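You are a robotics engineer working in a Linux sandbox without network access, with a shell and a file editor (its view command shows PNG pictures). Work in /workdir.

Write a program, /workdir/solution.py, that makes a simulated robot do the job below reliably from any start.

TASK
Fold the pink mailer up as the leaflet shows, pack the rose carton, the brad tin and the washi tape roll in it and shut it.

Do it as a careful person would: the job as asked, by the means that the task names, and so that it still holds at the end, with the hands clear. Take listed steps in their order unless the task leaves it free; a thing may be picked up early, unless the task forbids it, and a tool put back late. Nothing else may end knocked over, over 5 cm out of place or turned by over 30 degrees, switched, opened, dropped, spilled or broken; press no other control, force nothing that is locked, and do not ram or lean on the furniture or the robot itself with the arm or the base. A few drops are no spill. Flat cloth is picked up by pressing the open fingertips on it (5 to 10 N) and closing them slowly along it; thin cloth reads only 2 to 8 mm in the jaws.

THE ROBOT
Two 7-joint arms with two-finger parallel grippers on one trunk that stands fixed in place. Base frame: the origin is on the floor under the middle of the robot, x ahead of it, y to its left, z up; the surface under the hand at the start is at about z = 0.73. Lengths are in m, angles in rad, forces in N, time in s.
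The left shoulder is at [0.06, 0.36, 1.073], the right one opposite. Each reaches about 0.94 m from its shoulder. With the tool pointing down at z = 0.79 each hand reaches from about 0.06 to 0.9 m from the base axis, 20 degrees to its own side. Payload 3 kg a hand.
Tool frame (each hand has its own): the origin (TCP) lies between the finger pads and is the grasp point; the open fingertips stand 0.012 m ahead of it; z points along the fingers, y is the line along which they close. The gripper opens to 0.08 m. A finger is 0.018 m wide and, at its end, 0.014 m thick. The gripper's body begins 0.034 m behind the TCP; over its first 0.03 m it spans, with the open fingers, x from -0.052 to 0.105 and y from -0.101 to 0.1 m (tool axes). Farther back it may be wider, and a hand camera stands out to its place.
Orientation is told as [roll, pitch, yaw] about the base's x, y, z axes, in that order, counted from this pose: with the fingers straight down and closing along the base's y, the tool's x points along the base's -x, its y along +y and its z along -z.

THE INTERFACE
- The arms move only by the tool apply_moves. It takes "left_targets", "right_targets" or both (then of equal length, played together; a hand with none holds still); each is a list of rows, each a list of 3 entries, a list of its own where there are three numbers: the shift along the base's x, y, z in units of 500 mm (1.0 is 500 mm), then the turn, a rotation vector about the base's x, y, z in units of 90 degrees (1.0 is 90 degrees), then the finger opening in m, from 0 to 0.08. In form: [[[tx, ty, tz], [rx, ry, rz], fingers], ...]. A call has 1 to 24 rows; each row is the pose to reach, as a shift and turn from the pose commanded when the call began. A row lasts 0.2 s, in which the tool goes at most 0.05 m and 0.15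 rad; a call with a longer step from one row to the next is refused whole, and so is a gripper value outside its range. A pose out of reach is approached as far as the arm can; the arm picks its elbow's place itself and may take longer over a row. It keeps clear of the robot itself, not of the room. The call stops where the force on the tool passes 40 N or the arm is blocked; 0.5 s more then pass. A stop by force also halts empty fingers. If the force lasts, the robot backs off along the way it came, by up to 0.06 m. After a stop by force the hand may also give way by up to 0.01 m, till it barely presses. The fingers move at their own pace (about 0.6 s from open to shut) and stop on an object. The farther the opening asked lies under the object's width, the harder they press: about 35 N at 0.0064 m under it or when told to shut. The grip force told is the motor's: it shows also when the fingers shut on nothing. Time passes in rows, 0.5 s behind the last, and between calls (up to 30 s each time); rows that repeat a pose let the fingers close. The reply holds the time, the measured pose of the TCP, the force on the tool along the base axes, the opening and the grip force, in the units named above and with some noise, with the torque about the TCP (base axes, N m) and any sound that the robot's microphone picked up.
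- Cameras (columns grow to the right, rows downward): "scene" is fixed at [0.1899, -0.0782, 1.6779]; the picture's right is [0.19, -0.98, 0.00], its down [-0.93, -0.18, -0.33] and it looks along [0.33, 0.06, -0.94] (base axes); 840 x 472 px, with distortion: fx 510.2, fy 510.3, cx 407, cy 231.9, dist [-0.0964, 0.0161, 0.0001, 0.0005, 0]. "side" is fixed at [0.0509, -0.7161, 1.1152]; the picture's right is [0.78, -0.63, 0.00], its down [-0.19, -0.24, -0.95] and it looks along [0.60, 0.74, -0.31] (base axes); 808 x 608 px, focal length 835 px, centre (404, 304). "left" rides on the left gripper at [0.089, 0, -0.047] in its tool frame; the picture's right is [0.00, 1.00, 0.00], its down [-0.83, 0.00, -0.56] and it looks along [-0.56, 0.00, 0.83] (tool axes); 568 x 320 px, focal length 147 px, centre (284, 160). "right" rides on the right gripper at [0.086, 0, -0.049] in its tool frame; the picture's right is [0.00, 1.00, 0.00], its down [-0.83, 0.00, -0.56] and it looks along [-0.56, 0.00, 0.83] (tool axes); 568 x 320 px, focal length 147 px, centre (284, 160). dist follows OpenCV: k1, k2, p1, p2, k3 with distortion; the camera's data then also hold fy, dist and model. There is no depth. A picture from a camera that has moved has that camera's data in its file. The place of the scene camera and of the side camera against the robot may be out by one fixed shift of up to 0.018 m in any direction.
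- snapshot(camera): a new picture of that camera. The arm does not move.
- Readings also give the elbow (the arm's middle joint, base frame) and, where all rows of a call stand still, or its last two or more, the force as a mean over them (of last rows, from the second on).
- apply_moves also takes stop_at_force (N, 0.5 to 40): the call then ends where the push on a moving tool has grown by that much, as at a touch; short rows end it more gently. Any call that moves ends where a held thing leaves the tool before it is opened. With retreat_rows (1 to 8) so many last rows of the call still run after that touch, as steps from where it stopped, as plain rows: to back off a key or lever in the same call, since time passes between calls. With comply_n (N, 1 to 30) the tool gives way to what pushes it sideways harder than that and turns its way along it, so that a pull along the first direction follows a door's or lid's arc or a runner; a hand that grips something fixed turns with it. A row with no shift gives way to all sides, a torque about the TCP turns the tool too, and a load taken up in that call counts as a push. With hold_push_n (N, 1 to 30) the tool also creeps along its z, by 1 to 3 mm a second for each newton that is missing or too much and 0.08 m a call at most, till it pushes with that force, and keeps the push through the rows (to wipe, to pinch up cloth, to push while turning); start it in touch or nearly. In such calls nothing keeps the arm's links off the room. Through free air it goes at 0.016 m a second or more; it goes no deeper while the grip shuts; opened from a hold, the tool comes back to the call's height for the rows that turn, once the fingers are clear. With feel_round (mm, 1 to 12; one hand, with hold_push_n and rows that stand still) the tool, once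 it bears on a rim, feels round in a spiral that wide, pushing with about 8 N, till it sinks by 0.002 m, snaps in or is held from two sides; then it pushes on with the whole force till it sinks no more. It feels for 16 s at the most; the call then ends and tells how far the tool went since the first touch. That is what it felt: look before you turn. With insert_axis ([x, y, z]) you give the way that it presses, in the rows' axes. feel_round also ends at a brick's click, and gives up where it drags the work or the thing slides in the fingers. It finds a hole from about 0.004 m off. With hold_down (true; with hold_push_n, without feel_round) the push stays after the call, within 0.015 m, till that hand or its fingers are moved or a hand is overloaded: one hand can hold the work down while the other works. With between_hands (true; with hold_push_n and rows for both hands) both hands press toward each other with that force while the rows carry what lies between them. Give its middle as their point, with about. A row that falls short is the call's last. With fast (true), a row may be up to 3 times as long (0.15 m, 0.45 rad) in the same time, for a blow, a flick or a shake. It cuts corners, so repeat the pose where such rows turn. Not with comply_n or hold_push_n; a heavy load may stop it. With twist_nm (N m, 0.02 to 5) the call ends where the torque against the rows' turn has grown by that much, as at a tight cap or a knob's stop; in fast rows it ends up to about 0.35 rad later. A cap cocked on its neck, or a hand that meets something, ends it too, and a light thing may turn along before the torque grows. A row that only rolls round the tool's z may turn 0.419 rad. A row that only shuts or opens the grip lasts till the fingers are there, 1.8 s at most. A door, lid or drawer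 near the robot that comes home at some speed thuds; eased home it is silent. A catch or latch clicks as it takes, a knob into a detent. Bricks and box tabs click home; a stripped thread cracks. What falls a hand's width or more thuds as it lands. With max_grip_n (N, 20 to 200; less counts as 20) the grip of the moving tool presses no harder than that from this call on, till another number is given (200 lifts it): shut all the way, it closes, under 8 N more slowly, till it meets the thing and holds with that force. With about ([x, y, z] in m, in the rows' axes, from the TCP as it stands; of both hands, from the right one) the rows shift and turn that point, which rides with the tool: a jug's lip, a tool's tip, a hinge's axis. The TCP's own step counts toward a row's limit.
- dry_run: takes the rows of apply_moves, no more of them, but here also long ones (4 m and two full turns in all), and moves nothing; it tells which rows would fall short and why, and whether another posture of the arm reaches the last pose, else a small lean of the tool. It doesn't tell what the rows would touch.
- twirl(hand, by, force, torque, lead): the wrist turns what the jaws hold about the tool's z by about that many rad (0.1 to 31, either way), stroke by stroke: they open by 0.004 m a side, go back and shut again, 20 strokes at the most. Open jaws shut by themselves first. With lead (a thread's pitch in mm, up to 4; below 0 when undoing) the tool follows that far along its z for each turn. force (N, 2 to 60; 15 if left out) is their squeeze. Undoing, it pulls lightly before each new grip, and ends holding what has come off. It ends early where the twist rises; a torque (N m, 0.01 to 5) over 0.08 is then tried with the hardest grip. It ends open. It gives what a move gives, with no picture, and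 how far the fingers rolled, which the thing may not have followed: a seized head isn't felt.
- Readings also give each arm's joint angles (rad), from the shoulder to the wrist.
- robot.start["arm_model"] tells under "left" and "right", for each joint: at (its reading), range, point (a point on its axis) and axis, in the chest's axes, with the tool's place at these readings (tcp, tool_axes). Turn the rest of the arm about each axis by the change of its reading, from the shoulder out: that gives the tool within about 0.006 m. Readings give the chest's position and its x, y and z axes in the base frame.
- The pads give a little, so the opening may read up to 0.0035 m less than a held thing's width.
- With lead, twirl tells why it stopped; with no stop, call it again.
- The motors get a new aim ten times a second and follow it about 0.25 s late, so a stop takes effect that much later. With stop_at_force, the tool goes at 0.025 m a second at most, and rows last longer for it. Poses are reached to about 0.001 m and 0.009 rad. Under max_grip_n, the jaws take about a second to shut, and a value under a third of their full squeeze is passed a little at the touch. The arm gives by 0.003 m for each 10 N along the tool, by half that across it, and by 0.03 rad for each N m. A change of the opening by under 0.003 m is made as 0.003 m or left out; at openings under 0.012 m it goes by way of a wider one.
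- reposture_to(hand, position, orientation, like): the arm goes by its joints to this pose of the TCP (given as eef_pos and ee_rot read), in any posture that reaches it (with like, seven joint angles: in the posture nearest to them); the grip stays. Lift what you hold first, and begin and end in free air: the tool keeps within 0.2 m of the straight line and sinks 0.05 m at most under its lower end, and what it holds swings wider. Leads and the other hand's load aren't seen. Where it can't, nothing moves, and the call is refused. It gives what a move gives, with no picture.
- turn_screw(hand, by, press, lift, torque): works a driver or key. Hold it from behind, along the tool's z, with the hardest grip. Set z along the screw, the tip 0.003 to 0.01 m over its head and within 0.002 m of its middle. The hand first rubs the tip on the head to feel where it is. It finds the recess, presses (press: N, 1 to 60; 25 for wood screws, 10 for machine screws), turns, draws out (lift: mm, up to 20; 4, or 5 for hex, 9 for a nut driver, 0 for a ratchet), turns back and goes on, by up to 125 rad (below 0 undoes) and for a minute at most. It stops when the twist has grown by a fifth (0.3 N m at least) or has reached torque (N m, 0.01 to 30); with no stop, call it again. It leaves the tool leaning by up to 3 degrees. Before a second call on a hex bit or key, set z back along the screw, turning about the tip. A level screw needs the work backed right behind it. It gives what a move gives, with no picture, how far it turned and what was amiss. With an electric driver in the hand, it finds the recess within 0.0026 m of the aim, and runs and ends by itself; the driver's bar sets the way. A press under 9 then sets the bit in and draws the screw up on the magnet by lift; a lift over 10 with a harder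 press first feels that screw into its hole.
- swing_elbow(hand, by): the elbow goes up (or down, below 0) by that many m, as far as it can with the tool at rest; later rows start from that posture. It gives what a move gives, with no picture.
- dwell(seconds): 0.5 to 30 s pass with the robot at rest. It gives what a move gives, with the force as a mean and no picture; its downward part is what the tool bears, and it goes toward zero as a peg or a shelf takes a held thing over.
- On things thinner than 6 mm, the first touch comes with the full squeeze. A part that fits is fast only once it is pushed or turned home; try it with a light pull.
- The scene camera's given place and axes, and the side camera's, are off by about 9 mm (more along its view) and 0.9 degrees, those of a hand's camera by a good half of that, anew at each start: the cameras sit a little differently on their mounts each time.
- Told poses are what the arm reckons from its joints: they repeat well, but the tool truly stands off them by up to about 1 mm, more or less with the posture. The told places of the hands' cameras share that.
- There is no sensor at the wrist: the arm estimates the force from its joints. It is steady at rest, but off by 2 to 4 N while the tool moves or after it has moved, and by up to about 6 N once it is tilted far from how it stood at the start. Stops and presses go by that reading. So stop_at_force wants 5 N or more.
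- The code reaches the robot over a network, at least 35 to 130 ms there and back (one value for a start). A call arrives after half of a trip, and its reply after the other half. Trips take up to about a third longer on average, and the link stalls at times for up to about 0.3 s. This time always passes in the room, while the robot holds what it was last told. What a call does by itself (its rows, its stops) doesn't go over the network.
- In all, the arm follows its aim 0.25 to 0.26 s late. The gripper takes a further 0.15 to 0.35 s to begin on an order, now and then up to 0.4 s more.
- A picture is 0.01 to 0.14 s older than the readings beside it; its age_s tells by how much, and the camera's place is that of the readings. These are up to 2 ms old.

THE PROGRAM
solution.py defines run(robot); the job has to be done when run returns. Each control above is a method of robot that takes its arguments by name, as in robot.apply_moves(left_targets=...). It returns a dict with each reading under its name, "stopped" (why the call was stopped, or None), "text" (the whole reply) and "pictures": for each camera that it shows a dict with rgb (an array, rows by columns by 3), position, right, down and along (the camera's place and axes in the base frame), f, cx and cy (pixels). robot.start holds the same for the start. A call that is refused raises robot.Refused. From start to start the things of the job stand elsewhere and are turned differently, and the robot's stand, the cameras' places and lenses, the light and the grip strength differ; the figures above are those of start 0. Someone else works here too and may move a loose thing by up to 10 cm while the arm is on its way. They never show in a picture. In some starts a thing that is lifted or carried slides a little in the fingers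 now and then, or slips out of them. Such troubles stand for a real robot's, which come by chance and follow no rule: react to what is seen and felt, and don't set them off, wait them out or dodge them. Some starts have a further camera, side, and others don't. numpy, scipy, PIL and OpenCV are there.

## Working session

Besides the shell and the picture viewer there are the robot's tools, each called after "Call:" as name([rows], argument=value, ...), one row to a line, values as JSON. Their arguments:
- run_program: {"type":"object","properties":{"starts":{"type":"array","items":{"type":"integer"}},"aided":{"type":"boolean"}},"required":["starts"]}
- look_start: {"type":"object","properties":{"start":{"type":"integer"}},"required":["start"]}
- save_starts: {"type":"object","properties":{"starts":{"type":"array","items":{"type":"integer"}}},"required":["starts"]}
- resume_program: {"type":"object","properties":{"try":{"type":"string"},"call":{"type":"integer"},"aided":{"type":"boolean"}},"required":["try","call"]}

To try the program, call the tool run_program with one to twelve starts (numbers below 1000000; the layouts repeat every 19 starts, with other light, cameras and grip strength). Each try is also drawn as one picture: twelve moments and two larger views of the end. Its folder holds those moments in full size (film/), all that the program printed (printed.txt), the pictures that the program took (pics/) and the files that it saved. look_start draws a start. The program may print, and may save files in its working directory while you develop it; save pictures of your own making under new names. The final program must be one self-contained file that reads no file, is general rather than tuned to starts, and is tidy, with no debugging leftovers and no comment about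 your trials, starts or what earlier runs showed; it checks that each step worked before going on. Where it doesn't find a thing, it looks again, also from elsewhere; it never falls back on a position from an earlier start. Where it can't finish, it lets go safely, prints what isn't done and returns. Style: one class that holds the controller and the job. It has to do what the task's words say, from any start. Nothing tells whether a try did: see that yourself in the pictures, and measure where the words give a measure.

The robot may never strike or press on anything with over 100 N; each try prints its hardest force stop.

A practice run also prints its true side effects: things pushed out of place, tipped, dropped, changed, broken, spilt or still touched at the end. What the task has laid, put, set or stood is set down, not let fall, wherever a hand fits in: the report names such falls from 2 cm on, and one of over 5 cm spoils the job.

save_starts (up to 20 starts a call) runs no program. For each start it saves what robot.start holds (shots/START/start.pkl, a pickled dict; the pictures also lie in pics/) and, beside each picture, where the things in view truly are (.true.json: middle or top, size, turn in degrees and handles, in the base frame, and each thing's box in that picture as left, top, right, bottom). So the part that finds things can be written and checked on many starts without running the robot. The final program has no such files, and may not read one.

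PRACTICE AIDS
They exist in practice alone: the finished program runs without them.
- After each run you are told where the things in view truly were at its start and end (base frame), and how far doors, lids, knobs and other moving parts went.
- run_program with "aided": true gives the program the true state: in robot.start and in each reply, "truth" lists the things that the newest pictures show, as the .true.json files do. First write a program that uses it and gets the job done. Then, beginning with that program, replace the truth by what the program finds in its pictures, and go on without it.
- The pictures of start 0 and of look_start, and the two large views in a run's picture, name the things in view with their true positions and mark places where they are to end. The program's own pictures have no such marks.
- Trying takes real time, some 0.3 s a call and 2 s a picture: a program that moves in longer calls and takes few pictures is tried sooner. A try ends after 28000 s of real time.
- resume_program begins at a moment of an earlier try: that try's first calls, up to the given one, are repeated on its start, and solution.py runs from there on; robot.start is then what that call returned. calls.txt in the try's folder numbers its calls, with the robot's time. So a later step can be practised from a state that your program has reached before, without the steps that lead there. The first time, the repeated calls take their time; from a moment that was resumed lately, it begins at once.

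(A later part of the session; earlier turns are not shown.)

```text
truly, parts that move: pink mailer tuck flap turns from 90 (shut) to 0 (open) degrees: -0 at the start, -0.1 to 113.4 on the way, 88 at the end; pink mailer lid turns from 90 (shut) to 0 (open) degrees: -0 at the start, -64.1 to 91.5 on the way, 91.5 at the end; pink mailer right lid wing turns from 90 (shut) to 0 (open) degrees: 0 at the start, -0.2 to 172 on the way, 103.3 at the end; pink mailer left lid wing turns from 90 (shut) to 0 (open) degrees: 0 at the start, -2.2 to 172 on the way, 93.3 at the end; pink mailer back wall turns from 90 (shut) to 0 (open) degrees: -0 at the start, -0 to 148.5 on the way, 91.2 at the end; pink mailer right back ear turns from 90 (shut) to 0 (open) degrees: 0 at the start, -10.8 to 114.7 on the way, 89.4 at the end; pink mailer left back ear turns from 90 (shut) to 0 (open) degrees: 0 at the start, -25.4 to 115.8 on the way, 89.4 at the end; pink mailer right outer wall turns from 90 (shut) to 0 (open) degrees: -0 at the start, -0.1 to 90.6 on the way, 89.5 at the end
While trying to turn the blank: stopped in row 13 (right hand): the force on the tool passed its limit at 43 N (the readings are from after the stop); the commanded pose is now the measured one
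The mailer is folded, packed and shut.

start 163: the program ran to its end; ended at 785 s after 526 calls; force stops 0; side effects: none; picture: runs/074_start163/film.png
truly, at the start (base frame, m): pink mailer middle [0.486, -0.184, 0.731], turned 154.0 degrees; rose carton middle [0.538, 0.083, 0.746], turned -136.0 degrees; pink mailer inside top [0.484, -0.188, 0.733], turned 154.0 degrees; brad tin middle [0.483, 0.155, 0.746], turned -142.0 degrees; washi tape roll middle [0.428, 0.226, 0.746], turned -142.0 degrees; pink mailer left back ear middle [0.545, -0.297, 0.731], turned to 0.0 degrees (shut 90.0, open 0.0); pink mailer left outer wall middle [0.585, -0.232, 0.731], turned to -0.0 degrees (shut 90.0, open 0.0); pink mailer left wall top middle [0.612, -0.245, 0.731], turned to -0.0 degrees (shut 90.0, open 0.0); pink mailer left inner wall middle [0.638, -0.257, 0.731], turned to -0.0 degrees (shut 90.0, open 0.0); pink mailer left lid wing middle [0.501, -0.363, 0.731], turned to 0.0 degrees (shut 90.0, open 0.0); pink mailer back wall middle [0.452, -0.255, 0.731], turned to -0.0 degrees (shut 90.0, open 0.0); pink mailer left front ear middle [0.611, -0.159, 0.731], turned to -0.0 degrees (shut 90.0, open 0.0); small project board middle [0.483, 0.155, 0.733], turned -142.0 degrees; pink mailer lid middle [0.419, -0.323, 0.731], turned to -0.0 degrees (shut 90.0, open 0.0); pink mailer front wall middle [0.52, -0.114, 0.731], turned to 0.0 degrees (shut 90.0, open 0.0); pink mailer tuck flap middle [0.388, -0.389, 0.731], turned to -0.0 degrees (shut 90.0, open 0.0)
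truly, at the end (base frame, m): pink mailer middle [0.472, -0.215, 0.731], turned -90.0 degrees; rose carton middle [0.493, -0.177, 0.743], turned 0.0 degrees; pink mailer inside top [0.476, -0.215, 0.733], turned -90.0 degrees; brad tin middle [0.495, -0.24, 0.743], turned -150.0 degrees; washi tape roll middle [0.455, -0.218, 0.743], turned -149.0 degrees; pink mailer left wall top middle [0.471, -0.134, 0.784], turned to 94.8 degrees (shut 90.0, open 0.0); pink mailer right wall top middle [0.472, -0.295, 0.785], turned to 89.4 degrees (shut 90.0, open 0.0); pink mailer left outer wall middle [0.471, -0.131, 0.758], turned to 89.5 degrees (shut 90.0, open 0.0); pink mailer right outer wall middle [0.472, -0.298, 0.758], turned to 89.5 degrees (shut 90.0, open 0.0); pink mailer left lid wing middle [0.472, -0.144, 0.763], turned to 92.8 degrees (shut 90.0, open 0.0); pink mailer left inner wall middle [0.472, -0.138, 0.758], turned to 84.4 degrees (shut 90.0, open 0.0); pink mailer right inner wall middle [0.472, -0.291, 0.759], turned to 89.8 degrees (shut 90.0, open 0.0); pink mailer left front ear middle [0.442, -0.134, 0.757], turned to 89.4 degrees (shut 90.0, open 0.0); pink mailer right lid wing middle [0.472, -0.282, 0.764], turned to 103.3 degrees (shut 90.0, open 0.0); pink mailer right front ear middle [0.442, -0.295, 0.757], turned to 89.4 degrees (shut 90.0, open 0.0); pink mailer left back ear middle [0.5, -0.134, 0.756], turned to 89.4 degrees (shut 90.0, open 0.0)
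truly, parts that move: pink mailer left back ear turns from 90 (shut) to 0 (open) degrees: 0 at the start, -30.5 to 113.1 on the way, 89.4 at the end; pink mailer left outer wall turns from 90 (shut) to 0 (open) degrees: -0 at the start, -0 to 90.5 on the way, 89.5 at the end; pink mailer left wall top turns from 90 (shut) to 0 (open) degrees: -0 at the start, -0 to 99.3 on the way, 94.8 at the end; pink mailer left inner wall turns from 90 (shut) to 0 (open) degrees: -0 at the start, -0 to 102.4 on the way, 84.4 at the end; pink mailer left lid wing turns from 90 (shut) to 0 (open) degrees: 0 at the start, -3.1 to 172 on the way, 92.8 at the end; pink mailer back wall turns from 90 (shut) to 0 (open) degrees: -0 at the start, -0.1 to 150.4 on the way, 91.2 at the end; pink mailer left front ear turns from 90 (shut) to 0 (open) degrees: -0 at the start, -26.8 to 113.5 on the way, 89.4 at the end; pink mailer lid turns from 90 (shut) to 0 (open) degrees: -0 at the start, -67.5 to 91.5 on the way, 91.5 at the end
The mailer is folded, packed and shut.

start 164: the program ran to its end; ended at 793 s after 505 calls; force stops 0; side effects: none; picture: runs/074_start164/film.png
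truly, at the start (base frame, m): pink mailer middle [0.421, -0.175, 0.731], turned -114.0 degrees; rose carton middle [0.578, 0.179, 0.746], turned -94.0 degrees; pink mailer inside top [0.425, -0.177, 0.733], turned -114.0 degrees; brad tin middle [0.489, 0.194, 0.746], turned -100.0 degrees; washi tape roll middle [0.4, 0.209, 0.746], turned -100.0 degrees; small project board middle [0.489, 0.194, 0.733], turned -100.0 degrees; pink mailer tuck flap middle [0.629, -0.266, 0.731], turned to -0.0 degrees (shut 90.0, open 0.0); pink mailer left lid wing middle [0.6, -0.154, 0.731], turned to 0.0 degrees (shut 90.0, open 0.0); pink mailer lid middle [0.563, -0.237, 0.731], turned to -0.0 degrees (shut 90.0, open 0.0); pink mailer left back ear middle [0.532, -0.112, 0.731], turned to 0.0 degrees (shut 90.0, open 0.0); pink mailer back wall middle [0.493, -0.206, 0.731], turned to -0.0 degrees (shut 90.0, open 0.0); pink mailer right lid wing middle [0.527, -0.321, 0.731], turned to 0.0 degrees (shut 90.0, open 0.0); mailer leaflet middle [0.893, 0.003, 0.863], turned -90.0 degrees; pink mailer left outer wall middle [0.465, -0.074, 0.731], turned to -0.0 degrees (shut 90.0, open 0.0); pink mailer right back ear middle [0.45, -0.299, 0.731], turned to 0.0 degrees (shut 90.0, open 0.0); pink mailer left wall top middle [0.477, -0.047, 0.731], turned to -0.0 degrees (shut 90.0, open 0.0)
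truly, at the end (base frame, m): pink mailer middle [0.472, -0.109, 0.732], turned -91.0 degrees; rose carton middle [0.494, -0.072, 0.744], turned -1.0 degrees; pink mailer inside top [0.476, -0.109, 0.733], turned -91.0 degrees; brad tin middle [0.494, -0.133, 0.743], turned -104.0 degrees; washi tape roll middle [0.455, -0.112, 0.743], turned -103.0 degrees; pink mailer right wall top middle [0.47, -0.189, 0.785], turned to 89.4 degrees (shut 90.0, open 0.0); pink mailer left wall top middle [0.474, -0.028, 0.784], turned to 94.9 degrees (shut 90.0, open 0.0); pink mailer right outer wall middle [0.47, -0.192, 0.758], turned to 89.5 degrees (shut 90.0, open 0.0); pink mailer left outer wall middle [0.474, -0.025, 0.758], turned to 89.5 degrees (shut 90.0, open 0.0); pink mailer left lid wing middle [0.475, -0.038, 0.764], turned to 92.9 degrees (shut 90.0, open 0.0); pink mailer right inner wall middle [0.47, -0.185, 0.759], turned to 89.8 degrees (shut 90.0, open 0.0); pink mailer right lid wing middle [0.472, -0.176, 0.764], turned to 103.3 degrees (shut 90.0, open 0.0); pink mailer left front ear middle [0.445, -0.028, 0.757], turned to 89.4 degrees (shut 90.0, open 0.0); pink mailer left inner wall middle [0.474, -0.032, 0.758], turned to 84.3 degrees (shut 90.0, open 0.0); pink mailer right front ear middle [0.441, -0.188, 0.757], turned to 89.4 degrees (shut 90.0, open 0.0); pink mailer right back ear middle [0.499, -0.189, 0.756], turned to 89.4 degrees (shut 90.0, open 0.0)
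truly, parts that move: pink mailer tuck flap turns from 90 (shut) to 0 (open) degrees: -0 at the start, -0 to 109.7 on the way, 88 at the end; pink mailer left lid wing turns from 90 (shut) to 0 (open) degrees: 0 at the start, -1.7 to 172 on the way, 92.9 at the end; pink mailer lid turns from 90 (shut) to 0 (open) degrees: -0 at the start, -65.1 to 91.5 on the way, 91.5 at the end; pink mailer left back ear turns from 90 (shut) to 0 (open) degrees: 0 at the start, -27.5 to 113.9 on the way, 89.4 at the end; pink mailer back wall turns from 90 (shut) to 0 (open) degrees: -0 at the start, -0 to 149.2 on the way, 90.5 at the end; pink mailer right lid wing turns from 90 (shut) to 0 (open) degrees: 0 at the start, -0.3 to 172 on the way, 103.3 at the end; pink mailer left outer wall turns from 90 (shut) to 0 (open) degrees: -0 at the start, -0 to 90.4 on the way, 89.5 at the end; pink mailer right back ear turns from 90 (shut) to 0 (open) degrees: 0 at the start, -11.5 to 115.4 on the way, 89.4 at the end
The mailer is folded, packed and shut.

start 165: the program ran to its end; ended at 772 s after 502 calls; force stops 0; side effects: none; picture: runs/074_start165/film.png
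truly, at the start (base frame, m): pink mailer middle [0.475, -0.059, 0.731], turned -173.0 degrees; rose carton middle [0.489, 0.405, 0.746], turned -5.0 degrees; pink mailer inside top [0.476, -0.063, 0.733], turned -173.0 degrees; brad tin middle [0.471, 0.317, 0.746], turned -11.0 degrees; washi tape roll middle [0.454, 0.229, 0.746], turned -11.0 degrees; small project board middle [0.471, 0.317, 0.733], turned -11.0 degrees; pink mailer back wall middle [0.484, -0.137, 0.731], turned to -0.0 degrees (shut 90.0, open 0.0); pink mailer left back ear middle [0.586, -0.123, 0.731], turned to 0.0 degrees (shut 90.0, open 0.0); pink mailer lid middle [0.493, -0.213, 0.731], turned to -0.0 degrees (shut 90.0, open 0.0); pink mailer left outer wall middle [0.584, -0.046, 0.731], turned to -0.0 degrees (shut 90.0, open 0.0); pink mailer left lid wing middle [0.584, -0.203, 0.731], turned to 0.0 degrees (shut 90.0, open 0.0); pink mailer left wall top middle [0.614, -0.043, 0.731], turned to -0.0 degrees (shut 90.0, open 0.0); pink mailer left inner wall middle [0.643, -0.039, 0.731], turned to -0.0 degrees (shut 90.0, open 0.0); pink mailer right back ear middle [0.383, -0.147, 0.731], turned to 0.0 degrees (shut 90.0, open 0.0); pink mailer front wall middle [0.466, 0.018, 0.731], turned to 0.0 degrees (shut 90.0, open 0.0); pink mailer left front ear middle [0.568, 0.029, 0.731], turned to -0.0 degrees (shut 90.0, open 0.0)
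truly, at the end (base frame, m): pink mailer middle [0.469, -0.058, 0.732], turned -93.0 degrees; rose carton middle [0.492, -0.021, 0.744], turned -2.0 degrees; pink mailer inside top [0.473, -0.059, 0.733], turned -93.0 degrees; brad tin middle [0.494, -0.082, 0.743], turned -16.0 degrees; washi tape roll middle [0.452, -0.062, 0.743], turned -15.0 degrees; pink mailer right wall top middle [0.466, -0.139, 0.785], turned to 89.7 degrees (shut 90.0, open 0.0); pink mailer left wall top middle [0.473, 0.022, 0.784], turned to 94.9 degrees (shut 90.0, open 0.0); pink mailer left outer wall middle [0.473, 0.025, 0.758], turned to 89.5 degrees (shut 90.0, open 0.0); pink mailer right outer wall middle [0.466, -0.142, 0.758], turned to 89.5 degrees (shut 90.0, open 0.0); pink mailer left lid wing middle [0.474, 0.013, 0.764], turned to 92.5 degrees (shut 90.0, open 0.0); pink mailer left front ear middle [0.444, 0.023, 0.757], turned to 89.4 degrees (shut 90.0, open 0.0); pink mailer right inner wall middle [0.466, -0.135, 0.759], turned to 89.5 degrees (shut 90.0, open 0.0); pink mailer right lid wing middle [0.467, -0.126, 0.764], turned to 103.3 degrees (shut 90.0, open 0.0); pink mailer left inner wall middle [0.473, 0.018, 0.758], turned to 84.3 degrees (shut 90.0, open 0.0); pink mailer right front ear middle [0.436, -0.137, 0.757], turned to 89.4 degrees (shut 90.0, open 0.0); pink mailer right back ear middle [0.495, -0.14, 0.756], turned to 89.4 degrees (shut 90.0, open 0.0)
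truly, parts that move: pink mailer back wall turns from 90 (shut) to 0 (open) degrees: -0 at the start, -0 to 148.7 on the way, 90.4 at the end; pink mailer left back ear turns from 90 (shut) to 0 (open) degrees: 0 at the start, -25.9 to 114.9 on the way, 89.4 at the end; pink mailer lid turns from 90 (shut) to 0 (open) degrees: -0 at the start, -64.3 to 91.5 on the way, 91.5 at the end; pink mailer left outer wall turns from 90 (shut) to 0 (open) degrees: -0 at the start, -0 to 90.5 on the way, 89.5 at the end; pink mailer left lid wing turns from 90 (shut) to 0 (open) degrees: 0 at the start, -1.4 to 172 on the way, 92.5 at the end; pink mailer left wall top turns from 90 (shut) to 0 (open) degrees: -0 at the start, -0 to 99.2 on the way, 94.9 at the end; pink mailer left inner wall turns from 90 (shut) to 0 (open) degrees: -0 at the start, -0 to 103.9 on the way, 84.3 at the end; pink mailer right back ear turns from 90 (shut) to 0 (open) degrees: 0 at the start, -10.4 to 115.5 on the way, 89.4 at the end
The mailer is folded, packed and shut.

start 166: the program ran to its end; ended at 840 s after 553 calls; force stops 0; side effects: none; picture: runs/074_start166/film.png
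truly, at the start (base frame, m): pink mailer middle [0.479, -0.14, 0.731], turned -40.0 degrees; rose carton middle [0.452, 0.185, 0.746], turned 156.0 degrees; pink mailer inside top [0.482, -0.137, 0.733], turned -40.0 degrees; brad tin middle [0.497, 0.263, 0.746], turned 150.0 degrees; washi tape roll middle [0.542, 0.341, 0.746], turned 150.0 degrees; pink mailer right outer wall middle [0.563, -0.211, 0.731], turned to -0.0 degrees (shut 90.0, open 0.0); pink mailer right back ear middle [0.607, -0.147, 0.731], turned to 0.0 degrees (shut 90.0, open 0.0); pink mailer right wall top middle [0.586, -0.23, 0.731], turned to -0.0 degrees (shut 90.0, open 0.0); pink mailer back wall middle [0.53, -0.08, 0.731], turned to -0.0 degrees (shut 90.0, open 0.0); pink mailer right front ear middle [0.508, -0.264, 0.731], turned to -0.0 degrees (shut 90.0, open 0.0); pink mailer right inner wall middle [0.608, -0.249, 0.731], turned to -0.0 degrees (shut 90.0, open 0.0); pink mailer front wall middle [0.429, -0.199, 0.731], turned to 0.0 degrees (shut 90.0, open 0.0); pink mailer right lid wing middle [0.649, -0.08, 0.731], turned to 0.0 degrees (shut 90.0, open 0.0); pink mailer lid middle [0.579, -0.022, 0.731], turned to -0.0 degrees (shut 90.0, open 0.0); small project board middle [0.497, 0.263, 0.733], turned 150.0 degrees; pink mailer left outer wall middle [0.395, -0.068, 0.731], turned to -0.0 degrees (shut 90.0, open 0.0)
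truly, at the end (base frame, m): pink mailer middle [0.469, -0.105, 0.732], turned -92.0 degrees; rose carton middle [0.49, -0.068, 0.744], turned 179.0 degrees; pink mailer inside top [0.473, -0.105, 0.733], turned -92.0 degrees; brad tin middle [0.494, -0.129, 0.743], turned 146.0 degrees; washi tape roll middle [0.452, -0.109, 0.743], turned 146.0 degrees; pink mailer left wall top middle [0.472, -0.025, 0.784], turned to 94.9 degrees (shut 90.0, open 0.0); pink mailer right wall top middle [0.466, -0.185, 0.785], turned to 90.0 degrees (shut 90.0, open 0.0); pink mailer left outer wall middle [0.473, -0.022, 0.758], turned to 89.5 degrees (shut 90.0, open 0.0); pink mailer right outer wall middle [0.466, -0.189, 0.758], turned to 89.5 degrees (shut 90.0, open 0.0); pink mailer left lid wing middle [0.473, -0.034, 0.763], turned to 91.2 degrees (shut 90.0, open 0.0); pink mailer left front ear middle [0.443, -0.024, 0.757], turned to 89.4 degrees (shut 90.0, open 0.0); pink mailer left inner wall middle [0.472, -0.029, 0.758], turned to 84.3 degrees (shut 90.0, open 0.0); pink mailer right inner wall middle [0.466, -0.181, 0.759], turned to 89.2 degrees (shut 90.0, open 0.0); pink mailer right lid wing middle [0.467, -0.173, 0.764], turned to 103.3 degrees (shut 90.0, open 0.0); pink mailer right back ear middle [0.494, -0.186, 0.756], turned to 89.4 degrees (shut 90.0, open 0.0); pink mailer right front ear middle [0.436, -0.184, 0.757], turned to 89.4 degrees (shut 90.0, open 0.0)
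truly, parts that move: pink mailer right outer wall turns from 90 (shut) to 0 (open) degrees: -0 at the start, -0 to 90.6 on the way, 89.5 at the end; pink mailer right back ear turns from 90 (shut) to 0 (open) degrees: 0 at the start, -10 to 115.6 on the way, 89.4 at the end; pink mailer right wall top turns from 90 (shut) to 0 (open) degrees: -0 at the start, -0 to 98.9 on the way, 90 at the end; pink mailer back wall turns from 90 (shut) to 0 (open) degrees: -0 at the start, -0 to 148.3 on the way, 91.2 at the end; pink mailer right front ear turns from 90 (shut) to 0 (open) degrees: -0 at the start, -26.4 to 115 on the way, 89.4 at the end; pink mailer right inner wall turns from 90 (shut) to 0 (open) degrees: -0 at the start, -0 to 103.3 on the way, 89.2 at the end; pink mailer front wall turns from 90 (shut) to 0 (open) degrees: 0 at the start, 0 to 146.6 on the way, 89.3 at the end; pink mailer right lid wing turns from 90 (shut) to 0 (open) degrees: 0 at the start, 0 to 172 on the way, 103.3 at the end
While trying to pack the washi tape roll: the jaws did not close on the washi tape roll
The mailer is folded, packed and shut.

start 167: the program ran to its end; ended at 838 s after 530 calls; force stops 1, the hardest at 40 N; side effects: none; picture: runs/074_start167/film.png
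truly, at the start (base frame, m): pink mailer middle [0.501, -0.248, 0.731], turned -101.0 degrees; rose carton middle [0.662, 0.044, 0.746], turned -142.0 degrees; pink mailer inside top [0.505, -0.249, 0.733], turned -101.0 degrees; brad tin middle [0.615, 0.121, 0.746], turned -148.0 degrees; washi tape roll middle [0.567, 0.198, 0.746], turned -148.0 degrees; small project board middle [0.615, 0.121, 0.733], turned -148.0 degrees; pink mailer back wall middle [0.577, -0.264, 0.731], turned to -0.0 degrees (shut 90.0, open 0.0); pink mailer right back ear middle [0.556, -0.364, 0.731], turned to 0.0 degrees (shut 90.0, open 0.0); pink mailer right outer wall middle [0.479, -0.356, 0.731], turned to -0.0 degrees (shut 90.0, open 0.0); pink mailer front wall middle [0.425, -0.233, 0.731], turned to 0.0 degrees (shut 90.0, open 0.0); pink mailer right wall top middle [0.473, -0.385, 0.731], turned to -0.0 degrees (shut 90.0, open 0.0); pink mailer lid middle [0.652, -0.279, 0.731], turned to -0.0 degrees (shut 90.0, open 0.0); pink mailer right front ear middle [0.406, -0.333, 0.731], turned to -0.0 degrees (shut 90.0, open 0.0); pink mailer left back ear middle [0.596, -0.163, 0.731], turned to 0.0 degrees (shut 90.0, open 0.0); pink mailer left outer wall middle [0.523, -0.14, 0.731], turned to -0.0 degrees (shut 90.0, open 0.0); pink mailer right lid wing middle [0.635, -0.368, 0.731], turned to 0.0 degrees (shut 90.0, open 0.0)
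truly, at the end (base frame, m): pink mailer middle [0.469, -0.25, 0.732], turned -92.0 degrees; rose carton middle [0.489, -0.213, 0.744], turned -1.0 degrees; pink mailer inside top [0.473, -0.25, 0.733], turned -92.0 degrees; brad tin middle [0.491, -0.275, 0.743], turned -153.0 degrees; washi tape roll middle [0.452, -0.255, 0.743], turned -152.0 degrees; pink mailer left wall top middle [0.471, -0.17, 0.784], turned to 94.8 degrees (shut 90.0, open 0.0); pink mailer right wall top middle [0.466, -0.33, 0.785], turned to 89.8 degrees (shut 90.0, open 0.0); pink mailer left outer wall middle [0.471, -0.166, 0.758], turned to 89.5 degrees (shut 90.0, open 0.0); pink mailer left lid wing middle [0.471, -0.179, 0.763], turned to 93.7 degrees (shut 90.0, open 0.0); pink mailer right outer wall middle [0.466, -0.333, 0.758], turned to 89.5 degrees (shut 90.0, open 0.0); pink mailer left inner wall middle [0.471, -0.173, 0.758], turned to 84.4 degrees (shut 90.0, open 0.0); pink mailer left front ear middle [0.442, -0.169, 0.757], turned to 89.4 degrees (shut 90.0, open 0.0); pink mailer right inner wall middle [0.467, -0.326, 0.759], turned to 89.4 degrees (shut 90.0, open 0.0); pink mailer right lid wing middle [0.467, -0.317, 0.764], turned to 103.3 degrees (shut 90.0, open 0.0); pink mailer left back ear middle [0.5, -0.171, 0.756], turned to 89.4 degrees (shut 90.0, open 0.0); pink mailer right front ear middle [0.437, -0.329, 0.757], turned to 89.4 degrees (shut 90.0, open 0.0)
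truly, parts that move: pink mailer back wall turns from 90 (shut) to 0 (open) degrees: -0 at the start, -0 to 150.2 on the way, 91.1 at the end; pink mailer right back ear turns from 90 (shut) to 0 (open) degrees: 0 at the start, -14.8 to 115.7 on the way, 89.4 at the end; pink mailer right outer wall turns from 90 (shut) to 0 (open) degrees: -0 at the start, -0 to 90.8 on the way, 89.5 at the end; pink mailer front wall turns from 90 (shut) to 0 (open) degrees: 0 at the start, 0 to 145.8 on the way, 89.3 at the end; pink mailer right wall top turns from 90 (shut) to 0 (open) degrees: -0 at the start, -0 to 98.3 on the way, 89.8 at the end; pink mailer lid turns from 90 (shut) to 0 (open) degrees: -0 at the start, -66.8 to 91.5 on the way, 91.5 at the end; pink mailer right front ear turns from 90 (shut) to 0 (open) degrees: -0 at the start, -24.2 to 114.9 on the way, 89.4 at the end; pink mailer left back ear turns from 90 (shut) to 0 (open) degrees: 0 at the start, -30.1 to 113.8 on the way, 89.4 at the end
While trying to raise the back wall: stopped in row 8 (left hand): the force on the tool passed its limit at 40 N (the readings are from after the stop); the commanded pose is now the measured one
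The mailer is folded, packed and shut.

start 168: the program ran to its end; ended at 831 s after 558 calls; force stops 1, the hardest at 40 N; side effects: none; picture: runs/074_start168/film.png
truly, at the start (base frame, m): pink mailer middle [0.371, -0.012, 0.731], turned -91.0 degrees; rose carton middle [0.585, 0.293, 0.746], turned -90.0 degrees; pink mailer inside top [0.375, -0.012, 0.733], turned -91.0 degrees; brad tin middle [0.495, 0.302, 0.746], turned -96.0 degrees; washi tape roll middle [0.406, 0.311, 0.746], turned -96.0 degrees; small project board middle [0.495, 0.302, 0.733], turned -96.0 degrees; pink mailer back wall middle [0.449, -0.013, 0.731], turned to -0.0 degrees (shut 90.0, open 0.0); pink mailer right back ear middle [0.446, -0.115, 0.731], turned to 0.0 degrees (shut 90.0, open 0.0); pink mailer right outer wall middle [0.369, -0.122, 0.731], turned to -0.0 degrees (shut 90.0, open 0.0); pink mailer right wall top middle [0.369, -0.151, 0.731], turned to -0.0 degrees (shut 90.0, open 0.0); pink mailer front wall middle [0.293, -0.01, 0.731], turned to 0.0 degrees (shut 90.0, open 0.0); pink mailer right front ear middle [0.293, -0.113, 0.731], turned to -0.0 degrees (shut 90.0, open 0.0); pink mailer right inner wall middle [0.368, -0.18, 0.731], turned to -0.0 degrees (shut 90.0, open 0.0); pink mailer right lid wing middle [0.525, -0.105, 0.731], turned to 0.0 degrees (shut 90.0, open 0.0); pink mailer lid middle [0.525, -0.014, 0.731], turned to -0.0 degrees (shut 90.0, open 0.0); pink mailer left back ear middle [0.449, 0.089, 0.731], turned to 0.0 degrees (shut 90.0, open 0.0)
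truly, at the end (base frame, m): pink mailer middle [0.47, -0.061, 0.732], turned -93.0 degrees; rose carton middle [0.493, -0.023, 0.744], turned -2.0 degrees; pink mailer inside top [0.474, -0.061, 0.733], turned -93.0 degrees; brad tin middle [0.492, -0.085, 0.743], turned -101.0 degrees; washi tape roll middle [0.452, -0.063, 0.743], turned -100.0 degrees; pink mailer right wall top middle [0.465, -0.141, 0.785], turned to 90.1 degrees (shut 90.0, open 0.0); pink mailer left wall top middle [0.474, 0.02, 0.784], turned to 94.9 degrees (shut 90.0, open 0.0); pink mailer right outer wall middle [0.465, -0.144, 0.758], turned to 89.5 degrees (shut 90.0, open 0.0); pink mailer left outer wall middle [0.474, 0.023, 0.758], turned to 89.5 degrees (shut 90.0, open 0.0); pink mailer left lid wing middle [0.474, 0.01, 0.764], turned to 93.3 degrees (shut 90.0, open 0.0); pink mailer right inner wall middle [0.466, -0.137, 0.759], turned to 89.2 degrees (shut 90.0, open 0.0); pink mailer right lid wing middle [0.467, -0.128, 0.764], turned to 103.3 degrees (shut 90.0, open 0.0); pink mailer left front ear middle [0.444, 0.021, 0.757], turned to 89.4 degrees (shut 90.0, open 0.0); pink mailer left inner wall middle [0.473, 0.016, 0.758], turned to 84.3 degrees (shut 90.0, open 0.0); pink mailer right back ear middle [0.494, -0.142, 0.756], turned to 89.4 degrees (shut 90.0, open 0.0); pink mailer right front ear middle [0.436, -0.139, 0.757], turned to 89.4 degrees (shut 90.0, open 0.0)
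truly, parts that move: pink mailer back wall turns from 90 (shut) to 0 (open) degrees: -0 at the start, -0 to 148.5 on the way, 90.6 at the end; pink mailer right back ear turns from 90 (shut) to 0 (open) degrees: 0 at the start, -11.7 to 114.2 on the way, 89.4 at the end; pink mailer right outer wall turns from 90 (shut) to 0 (open) degrees: -0 at the start, -0 to 90.7 on the way, 89.5 at the end; pink mailer right wall top turns from 90 (shut) to 0 (open) degrees: -0 at the start, -0 to 99 on the way, 90.1 at the end; pink mailer front wall turns from 90 (shut) to 0 (open) degrees: 0 at the start, 0 to 146.8 on the way, 89.7 at the end; pink mailer right front ear turns from 90 (shut) to 0 (open) degrees: -0 at the start, -27.1 to 115.1 on the way, 89.4 at the end; pink mailer right inner wall turns from 90 (shut) to 0 (open) degrees: -0 at the start, -0 to 108.9 on the way, 89.2 at the end; pink mailer right lid wing turns from 90 (shut) to 0 (open) degrees: 0 at the start, -0.3 to 172 on the way, 103.3 at the end
While trying to raise the back wall: stopped in row 16 (right hand): the force on the tool passed its limit at 40 N (the readings are from after the stop); the commanded pose is now the measured one
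The mailer is folded, packed and shut.

start 169: the program ran to its end; ended at 817 s after 519 calls; force stops 0; side effects: none; picture: runs/074_start169/film.png
truly, at the start (base frame, m): pink mailer middle [0.426, -0.082, 0.731], turned -173.0 degrees; rose carton middle [0.472, 0.169, 0.746], turned 177.0 degrees; pink mailer inside top [0.427, -0.086, 0.733], turned -173.0 degrees; brad tin middle [0.486, 0.258, 0.746], turned 171.0 degrees; washi tape roll middle [0.501, 0.347, 0.746], turned 171.0 degrees; pink mailer left back ear middle [0.537, -0.145, 0.731], turned to 0.0 degrees (shut 90.0, open 0.0); pink mailer left lid wing middle [0.535, -0.225, 0.731], turned to 0.0 degrees (shut 90.0, open 0.0); pink mailer left outer wall middle [0.535, -0.068, 0.731], turned to -0.0 degrees (shut 90.0, open 0.0); pink mailer left wall top middle [0.565, -0.065, 0.731], turned to -0.0 degrees (shut 90.0, open 0.0); pink mailer left inner wall middle [0.594, -0.061, 0.731], turned to -0.0 degrees (shut 90.0, open 0.0); small project board middle [0.486, 0.258, 0.733], turned 171.0 degrees; pink mailer back wall middle [0.436, -0.159, 0.731], turned to -0.0 degrees (shut 90.0, open 0.0); pink mailer lid middle [0.445, -0.235, 0.731], turned to -0.0 degrees (shut 90.0, open 0.0); pink mailer left front ear middle [0.518, 0.007, 0.731], turned to -0.0 degrees (shut 90.0, open 0.0); pink mailer tuck flap middle [0.454, -0.307, 0.731], turned to -0.0 degrees (shut 90.0, open 0.0); pink mailer front wall middle [0.417, -0.005, 0.731], turned to 0.0 degrees (shut 90.0, open 0.0)
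truly, at the end (base frame, m): pink mailer middle [0.471, -0.106, 0.732], turned -91.0 degrees; rose carton middle [0.49, -0.069, 0.744], turned -179.0 degrees; pink mailer inside top [0.475, -0.106, 0.733], turned -91.0 degrees; brad tin middle [0.496, -0.131, 0.743], turned 166.0 degrees; washi tape roll middle [0.454, -0.112, 0.743], turned 166.0 degrees; pink mailer left wall top middle [0.472, -0.026, 0.784], turned to 94.9 degrees (shut 90.0, open 0.0); pink mailer right wall top middle [0.47, -0.186, 0.785], turned to 89.7 degrees (shut 90.0, open 0.0); pink mailer left outer wall middle [0.472, -0.022, 0.758], turned to 89.5 degrees (shut 90.0, open 0.0); pink mailer right outer wall middle [0.47, -0.189, 0.758], turned to 89.5 degrees (shut 90.0, open 0.0); pink mailer left lid wing middle [0.472, -0.035, 0.763], turned to 91.7 degrees (shut 90.0, open 0.0); pink mailer left inner wall middle [0.472, -0.03, 0.758], turned to 84.4 degrees (shut 90.0, open 0.0); pink mailer left front ear middle [0.442, -0.026, 0.757], turned to 89.4 degrees (shut 90.0, open 0.0); pink mailer right inner wall middle [0.47, -0.182, 0.759], turned to 89.5 degrees (shut 90.0, open 0.0); pink mailer right lid wing middle [0.471, -0.174, 0.764], turned to 103.3 degrees (shut 90.0, open 0.0); pink mailer right front ear middle [0.44, -0.186, 0.757], turned to 89.4 degrees (shut 90.0, open 0.0); pink mailer left back ear middle [0.5, -0.026, 0.756], turned to 89.4 degrees (shut 90.0, open 0.0)
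truly, parts that move: pink mailer left back ear turns from 90 (shut) to 0 (open) degrees: 0 at the start, -27.3 to 113.7 on the way, 89.4 at the end; pink mailer left lid wing turns from 90 (shut) to 0 (open) degrees: 0 at the start, -2.3 to 172 on the way, 91.7 at the end; pink mailer left outer wall turns from 90 (shut) to 0 (open) degrees: -0 at the start, -0 to 90.4 on the way, 89.5 at the end; pink mailer left wall top turns from 90 (shut) to 0 (open) degrees: -0 at the start, -0 to 99.3 on the way, 94.9 at the end; pink mailer left inner wall turns from 90 (shut) to 0 (open) degrees: -0 at the start, -0 to 107.6 on the way, 84.4 at the end; pink mailer back wall turns from 90 (shut) to 0 (open) degrees: -0 at the start, -0 to 149 on the way, 91.2 at the end; pink mailer lid turns from 90 (shut) to 0 (open) degrees: -0 at the start, -66.1 to 91.5 on the way, 91.5 at the end; pink mailer left front ear turns from 90 (shut) to 0 (open) degrees: -0 at the start, -24.9 to 114 on the way, 89.4 at the end
The mailer is folded, packed and shut.

start 170: the program ran to its end; ended at 865 s after 594 calls; force stops 0; side effects: none; picture: runs/074_start170/film.png
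truly, at the start (base frame, m): pink mailer middle [0.526, -0.192, 0.731], turned -74.0 degrees; rose carton middle [0.469, 0.194, 0.746], turned 71.0 degrees; pink mailer inside top [0.53, -0.191, 0.733], turned -74.0 degrees; brad tin middle [0.551, 0.156, 0.746], turned 65.0 degrees; washi tape roll middle [0.632, 0.118, 0.746], turned 65.0 degrees; pink mailer back wall middle [0.601, -0.17, 0.731], turned to -0.0 degrees (shut 90.0, open 0.0); pink mailer front wall middle [0.451, -0.214, 0.731], turned to 0.0 degrees (shut 90.0, open 0.0); pink mailer right outer wall middle [0.556, -0.298, 0.731], turned to -0.0 degrees (shut 90.0, open 0.0); pink mailer right back ear middle [0.628, -0.269, 0.731], turned to 0.0 degrees (shut 90.0, open 0.0); pink mailer right front ear middle [0.48, -0.311, 0.731], turned to -0.0 degrees (shut 90.0, open 0.0); pink mailer right wall top middle [0.564, -0.326, 0.731], turned to -0.0 degrees (shut 90.0, open 0.0); small project board middle [0.551, 0.156, 0.733], turned 65.0 degrees; pink mailer left outer wall middle [0.495, -0.086, 0.731], turned to -0.0 degrees (shut 90.0, open 0.0); pink mailer left back ear middle [0.571, -0.073, 0.731], turned to 0.0 degrees (shut 90.0, open 0.0); pink mailer right inner wall middle [0.572, -0.354, 0.731], turned to -0.0 degrees (shut 90.0, open 0.0); pink mailer left front ear middle [0.424, -0.115, 0.731], turned to -0.0 degrees (shut 90.0, open 0.0)
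truly, at the end (base frame, m): pink mailer middle [0.47, -0.186, 0.731], turned -93.0 degrees; rose carton middle [0.493, -0.149, 0.743], turned 177.0 degrees; pink mailer inside top [0.474, -0.186, 0.733], turned -93.0 degrees; brad tin middle [0.492, -0.212, 0.743], turned 59.0 degrees; washi tape roll middle [0.454, -0.19, 0.743], turned 61.0 degrees; pink mailer left wall top middle [0.473, -0.105, 0.784], turned to 94.8 degrees (shut 90.0, open 0.0); pink mailer right wall top middle [0.466, -0.266, 0.785], turned to 89.4 degrees (shut 90.0, open 0.0); pink mailer left outer wall middle [0.473, -0.102, 0.758], turned to 89.5 degrees (shut 90.0, open 0.0); pink mailer left lid wing middle [0.474, -0.115, 0.763], turned to 92.7 degrees (shut 90.0, open 0.0); pink mailer left front ear middle [0.444, -0.104, 0.757], turned to 89.4 degrees (shut 90.0, open 0.0); pink mailer right outer wall middle [0.466, -0.269, 0.758], turned to 89.5 degrees (shut 90.0, open 0.0); pink mailer left inner wall middle [0.473, -0.109, 0.758], turned to 84.4 degrees (shut 90.0, open 0.0); pink mailer right inner wall middle [0.466, -0.262, 0.759], turned to 89.8 degrees (shut 90.0, open 0.0); pink mailer right lid wing middle [0.467, -0.253, 0.764], turned to 103.3 degrees (shut 90.0, open 0.0); pink mailer left back ear middle [0.502, -0.107, 0.756], turned to 89.4 degrees (shut 90.0, open 0.0); pink mailer right front ear middle [0.436, -0.264, 0.757], turned to 89.4 degrees (shut 90.0, open 0.0)
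truly, parts that move: pink mailer back wall turns from 90 (shut) to 0 (open) degrees: -0 at the start, -0 to 151 on the way, 91.2 at the end; pink mailer front wall turns from 90 (shut) to 0 (open) degrees: 0 at the start, 0 to 146.9 on the way, 89.1 at the end; pink mailer right outer wall turns from 90 (shut) to 0 (open) degrees: -0 at the start, -0 to 90.6 on the way, 89.5 at the end; pink mailer right back ear turns from 90 (shut) to 0 (open) degrees: 0 at the start, -16.3 to 113.6 on the way, 89.4 at the end; pink mailer right front ear turns from 90 (shut) to 0 (open) degrees: -0 at the start, -27.3 to 113.6 on the way, 89.4 at the end; pink mailer right wall top turns from 90 (shut) to 0 (open) degrees: -0 at the start, -0 to 95.8 on the way, 89.4 at the end; pink mailer left outer wall turns from 90 (shut) to 0 (open) degrees: -0 at the start, -0 to 90.5 on the way, 89.5 at the end; pink mailer left back ear turns from 90 (shut) to 0 (open) degrees: 0 at the start, -32.8 to 115.9 on the way, 89.4 at the end
While trying to raise the back wall: the lid did not stay up
While trying to raise the back wall: an arm fell short of its aim
The mailer is folded, packed and shut.

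start 171: the program ran to its end; ended at 774 s after 509 calls; force stops 0; side effects: none; picture: runs/074_start171/film.png
truly, at the start (base frame, m): pink mailer middle [0.452, -0.185, 0.731], turned -123.0 degrees; rose carton middle [0.551, 0.249, 0.746], turned 22.0 degrees; pink mailer inside top [0.455, -0.188, 0.733], turned -123.0 degrees; brad tin middle [0.575, 0.162, 0.746], turned 16.0 degrees; washi tape roll middle [0.6, 0.076, 0.746], turned 16.0 degrees; small project board middle [0.575, 0.162, 0.733], turned 16.0 degrees; pink mailer lid middle [0.582, -0.269, 0.731], turned to -0.0 degrees (shut 90.0, open 0.0); pink mailer back wall middle [0.518, -0.228, 0.731], turned to -0.0 degrees (shut 90.0, open 0.0); pink mailer right lid wing middle [0.533, -0.346, 0.731], turned to 0.0 degrees (shut 90.0, open 0.0); pink mailer tuck flap middle [0.643, -0.308, 0.731], turned to -0.0 degrees (shut 90.0, open 0.0); pink mailer right back ear middle [0.461, -0.313, 0.731], turned to 0.0 degrees (shut 90.0, open 0.0); pink mailer left lid wing middle [0.632, -0.192, 0.731], turned to 0.0 degrees (shut 90.0, open 0.0); pink mailer left back ear middle [0.571, -0.141, 0.731], turned to 0.0 degrees (shut 90.0, open 0.0); pink mailer left inner wall middle [0.543, -0.043, 0.731], turned to -0.0 degrees (shut 90.0, open 0.0); pink mailer right outer wall middle [0.392, -0.278, 0.731], turned to -0.0 degrees (shut 90.0, open 0.0); pink mailer right wall top middle [0.376, -0.303, 0.731], turned to -0.0 degrees (shut 90.0, open 0.0)
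truly, at the end (base frame, m): pink mailer middle [0.47, -0.207, 0.732], turned -91.0 degrees; rose carton middle [0.491, -0.169, 0.744], turned 0.0 degrees; pink mailer inside top [0.474, -0.207, 0.733], turned -91.0 degrees; brad tin middle [0.494, -0.232, 0.743], turned 12.0 degrees; washi tape roll middle [0.455, -0.211, 0.743], turned 13.0 degrees; pink mailer left wall top middle [0.471, -0.127, 0.784], turned to 94.9 degrees (shut 90.0, open 0.0); pink mailer right wall top middle [0.469, -0.287, 0.785], turned to 89.4 degrees (shut 90.0, open 0.0); pink mailer left outer wall middle [0.471, -0.123, 0.758], turned to 89.5 degrees (shut 90.0, open 0.0); pink mailer left lid wing middle [0.472, -0.136, 0.764], turned to 92.3 degrees (shut 90.0, open 0.0); pink mailer right outer wall middle [0.469, -0.291, 0.758], turned to 89.5 degrees (shut 90.0, open 0.0); pink mailer left inner wall middle [0.471, -0.131, 0.758], turned to 84.3 degrees (shut 90.0, open 0.0); pink mailer left front ear middle [0.442, -0.127, 0.757], turned to 89.4 degrees (shut 90.0, open 0.0); pink mailer right inner wall middle [0.469, -0.283, 0.759], turned to 89.8 degrees (shut 90.0, open 0.0); pink mailer right lid wing middle [0.471, -0.275, 0.764], turned to 103.3 degrees (shut 90.0, open 0.0); pink mailer right front ear middle [0.44, -0.287, 0.757], turned to 89.4 degrees (shut 90.0, open 0.0); pink mailer left back ear middle [0.5, -0.127, 0.756], turned to 89.4 degrees (shut 90.0, open 0.0)
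truly, parts that move: pink mailer lid turns from 90 (shut) to 0 (open) degrees: -0 at the start, -66.8 to 91.5 on the way, 91.5 at the end; pink mailer back wall turns from 90 (shut) to 0 (open) degrees: -0 at the start, -0 to 150.2 on the way, 90.5 at the end; pink mailer right lid wing turns from 90 (shut) to 0 (open) degrees: 0 at the start, -0.2 to 172 on the way, 103.3 at the end; pink mailer tuck flap turns from 90 (shut) to 0 (open) degrees: -0 at the start, -0 to 108.8 on the way, 88 at the end; pink mailer right back ear turns from 90 (shut) to 0 (open) degrees: 0 at the start, -13 to 113.3 on the way, 89.4 at the end; pink mailer left lid wing turns from 90 (shut) to 0 (open) degrees: 0 at the start, -1.8 to 172 on the way, 92.3 at the end; pink mailer left back ear turns from 90 (shut) to 0 (open) degrees: 0 at the start, -29.8 to 113.4 on the way, 89.4 at the end; pink mailer left inner wall turns from 90 (shut) to 0 (open) degrees: -0 at the start, -0 to 104.2 on the way, 84.3 at the end
The mailer is folded, packed and shut.
```

View /workdir/runs/074_start160/film.png

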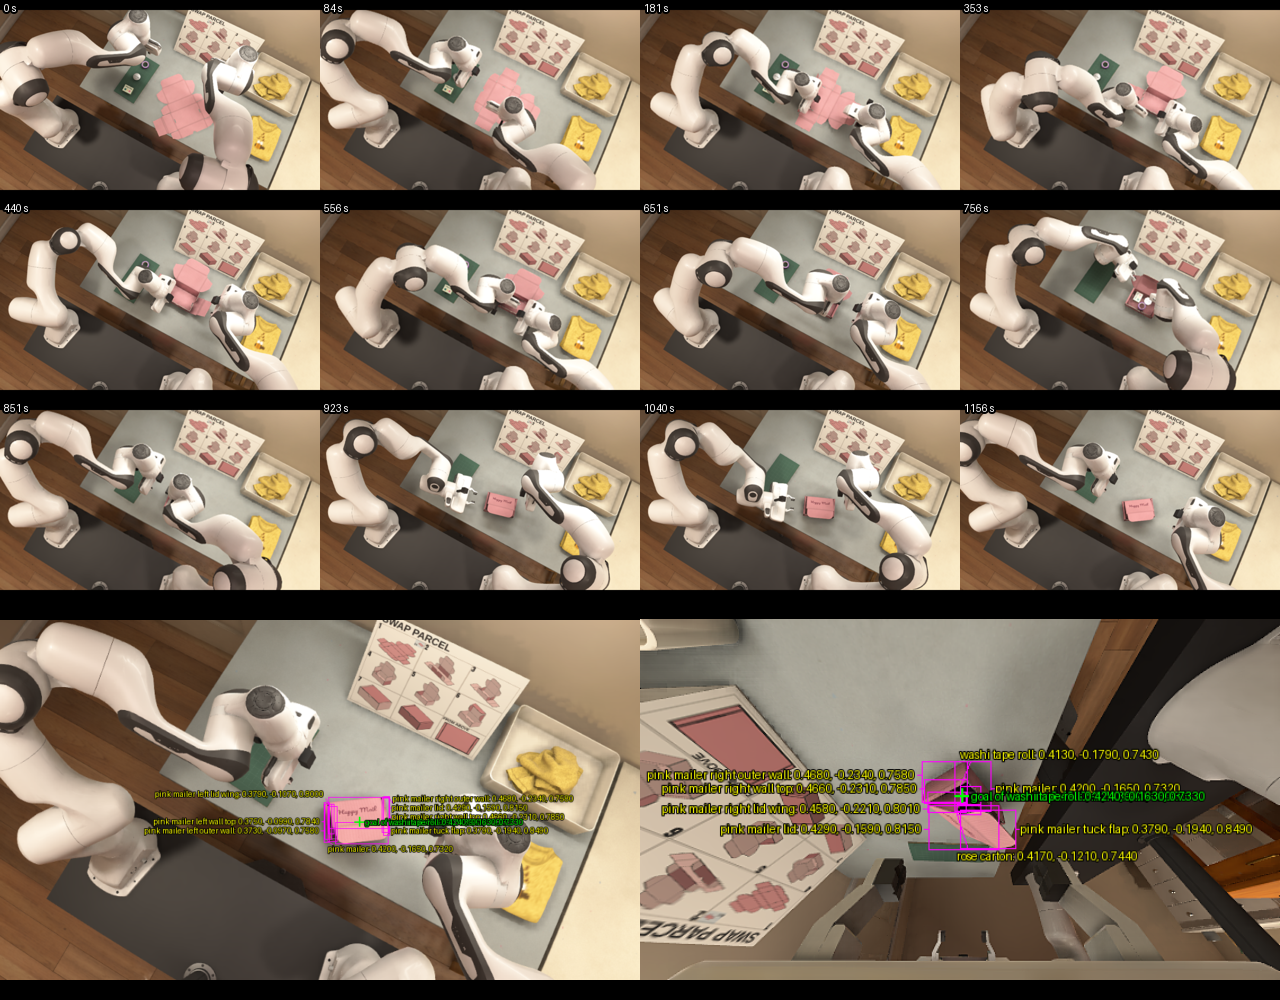

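```bash
cd /workdir; ls runs/074_start160 runs/074_start160/film | head -40; ls runs/074_start160/pics | wc -l; ls runs/074_start160/pics | tail -60 | tr '\n' ' '; head -5 runs/074_start160/calls.txt; cat runs/074_start160/printed.txt
```

```text
runs/074_start160:
calls.txt
film
film.png
pics
printed.txt
solution.py

runs/074_start160/film:
00_0s.png
01_84s.png
02_181s.png
03_353s.png
04_440s.png
05_556s.png
06_651s.png
07_756s.png
08_851s.png
09_923s.png
10_1040s.png
11_1156s.png
334
586_left.json 586_left.png 587_right.json 587_right.png 588_scene.json 588_scene.png 615_left.json 615_left.png 616_right.json 616_right.png 617_scene.json 617_scene.png 622_left.json 622_left.png 623_right.json 623_right.png 624_scene.json 624_scene.png 652_left.json 652_left.png 653_right.json 653_right.png 654_scene.json 654_scene.png 659_left.json 659_left.png 660_right.json 660_right.png 661_scene.json 661_scene.png 688_left.json 688_left.png 689_right.json 689_right.png 690_scene.json 690_scene.png 695_left.json 695_left.png 696_right.json 696_right.png 697_scene.json 697_scene.png 724_left.json 724_left.png 725_right.json 725_right.png 726_scene.json 726_scene.png 731_left.json 731_left.png 732_right.json 732_right.png 733_scene.json 733_scene.png 759_left.json 759_left.png 760_right.json 760_right.png 761_scene.json 761_scene.png 1 2.4 s apply_moves
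2 7.1 s reposture_to
3 8.0 s apply_moves
4 13.3 s reposture_to
5 14.1 s apply_moves
While trying to roll the left wall in: the mailer is not seen as expected
Not done: could not shut the lid
```

```bash
cd /workdir && ls runs/074_start160/pics | grep png | tr '\n' ' ' | cut -c1-4000; echo; awk '$1>=505 && $1<=625' runs/074_start160/calls.txt | tr '\n' ';'
```

```text
000_left.png 000_right.png 000_scene.png 000_side.png 008_left.png 009_right.png 010_scene.png 012_left.png 013_right.png 016_left.png 017_right.png 019_left.png 020_right.png 028_left.png 029_right.png 030_scene.png 043_left.png 044_right.png 045_scene.png 052_left.png 053_right.png 054_scene.png 068_left.png 069_right.png 070_scene.png 076_left.png 077_right.png 078_scene.png 115_left.png 116_right.png 117_scene.png 120_left.png 121_right.png 122_scene.png 148_left.png 150_right.png 151_scene.png 164_left.png 165_right.png 166_scene.png 186_left.png 187_right.png 188_scene.png 191_left.png 192_right.png 193_scene.png 199_left.png 200_right.png 201_scene.png 215_left.png 216_right.png 217_scene.png 224_left.png 225_right.png 226_scene.png 232_left.png 233_right.png 234_scene.png 247_left.png 248_right.png 249_scene.png 253_left.png 254_right.png 255_scene.png 270_left.png 271_right.png 272_scene.png 279_left.png 280_right.png 281_scene.png 287_left.png 288_right.png 289_scene.png 304_left.png 305_right.png 306_scene.png 309_left.png 310_right.png 311_scene.png 320_left.png 321_right.png 322_scene.png 358_left.png 359_right.png 360_scene.png 363_left.png 364_right.png 365_scene.png 371_left.png 372_right.png 373_scene.png 398_left.png 399_right.png 400_scene.png 410_left.png 411_right.png 412_scene.png 419_left.png 420_right.png 421_scene.png 426_left.png 427_right.png 428_scene.png 434_left.png 438_left.png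 445_left.png 446_right.png 447_scene.png 458_left.png 459_left.png 460_right.png 461_scene.png 465_left.png 472_left.png 473_right.png 474_scene.png 482_left.png 483_left.png 484_right.png 485_scene.png 489_left.png 496_left.png 497_right.png 498_scene.png 506_left.png 507_left.png 508_right.png 509_scene.png 542_left.png 543_right.png 544_scene.png 549_left.png 550_right.png 551_scene.png 579_left.png 580_right.png 581_scene.png 586_left.png 587_right.png 588_scene.png 615_left.png 616_right.png 617_scene.png 622_left.png 623_right.png 624_scene.png 652_left.png 653_right.png 654_scene.png 659_left.png 660_right.png 661_scene.png 688_left.png 689_right.png 690_scene.png 695_left.png 696_right.png 697_scene.png 724_left.png 725_right.png 726_scene.png 731_left.png 732_right.png 733_scene.png 759_left.png 760_right.png 761_scene.png 

505 797.9 s snapshot;506 801.0 s reposture_to;507 802.4 s apply_moves;508 806.6 s reposture_to;509 807.9 s apply_moves;510 808.0 s snapshot;511 808.2 s snapshot;512 808.4 s snapshot;513 812.0 s apply_moves;514 812.8 s apply_moves;515 813.7 s apply_moves;516 814.5 s apply_moves;517 815.4 s apply_moves;518 818.0 s apply_moves;519 822.0 s apply_moves;520 824.1 s apply_moves;521 828.1 s apply_moves;522 831.1 s apply_moves;523 833.2 s apply_moves;524 834.3 s apply_moves;525 835.7 s apply_moves;526 837.3 s apply_moves;527 838.5 s apply_moves;528 839.4 s apply_moves;529 840.2 s apply_moves;530 841.0 s apply_moves;531 841.9 s apply_moves;532 843.5 s apply_moves;533 844.5 s apply_moves;534 845.8 s apply_moves;535 849.9 s reposture_to;536 851.3 s apply_moves;537 853.8 s reposture_to;538 855.1 s apply_moves;539 855.2 s snapshot;540 855.4 s snapshot;541 855.6 s snapshot;542 858.4 s reposture_to;543 859.9 s apply_moves;544 864.6 s reposture_to;545 866.0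 s apply_moves;546 866.2 s snapshot;547 866.3 s snapshot;548 866.5 s snapshot;549 870.1 s apply_moves;550 871.0 s apply_moves;551 871.8 s apply_moves;552 872.7 s apply_moves;553 873.5 s apply_moves;554 876.0 s apply_moves;555 877.0 s apply_moves;556 879.1 s apply_moves;557 883.1 s apply_moves;558 885.5 s apply_moves;559 887.6 s apply_moves;560 888.7 s apply_moves;561 890.1 s apply_moves;562 891.6 s apply_moves;563 892.8 s apply_moves;564 893.7 s apply_moves;565 894.5 s apply_moves;566 895.3 s apply_moves;567 896.2 s apply_moves;568 897.8 s apply_moves;569 898.9 s apply_moves;570 899.9 s apply_moves;571 904.6 s reposture_to;572 906.1 s apply_moves;573 908.4 s reposture_to;574 910.0 s apply_moves;575 910.2 s snapshot;576 910.3 s snapshot;577 910.4 s snapshot;578 915.2 s reposture_to;579 916.6 s apply_moves;580 921.6 s reposture_to;581 922.9 s apply_moves;582 923.0 s snapshot;583 923.2 s snapshot;584 923.4 s snapshot;585 927.0 s apply_moves;586 927.8 s apply_moves;587 928.6 s apply_moves;588 929.5 s apply_moves;589 930.3 s apply_moves;590 931.1 s apply_moves;591 933.6 s apply_moves;592 934.8 s apply_moves;593 936.9 s apply_moves;594 941.0 s apply_moves;595 943.6 s apply_moves;596 945.6 s apply_moves;597 946.9 s apply_moves;598 948.3 s apply_moves;599 950.2 s apply_moves;600 951.5 s apply_moves;601 952.3 s apply_moves;602 953.1 s apply_moves;603 954.0 s apply_moves;604 954.8 s apply_moves;605 956.4 s apply_moves;606 957.5 s apply_moves;607 958.6 s apply_moves;608 963.6 s reposture_to;609 965.2 s apply_moves;610 967.4 s reposture_to;611 969.1 s apply_moves;612 969.2 s snapshot;613 969.3 s snapshot;614 969.5 s snapshot;615 972.2 s reposture_to;616 973.7 s apply_moves;617 979.2 s reposture_to;618 980.6 s apply_moves;619 980.7 s snapshot;620 980.9 s snapshot;621 981.0 s snapshot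;622 984.6 s apply_moves;623 985.4 s apply_moves;624 986.3 s apply_moves;625 987.1 s apply_moves;
```

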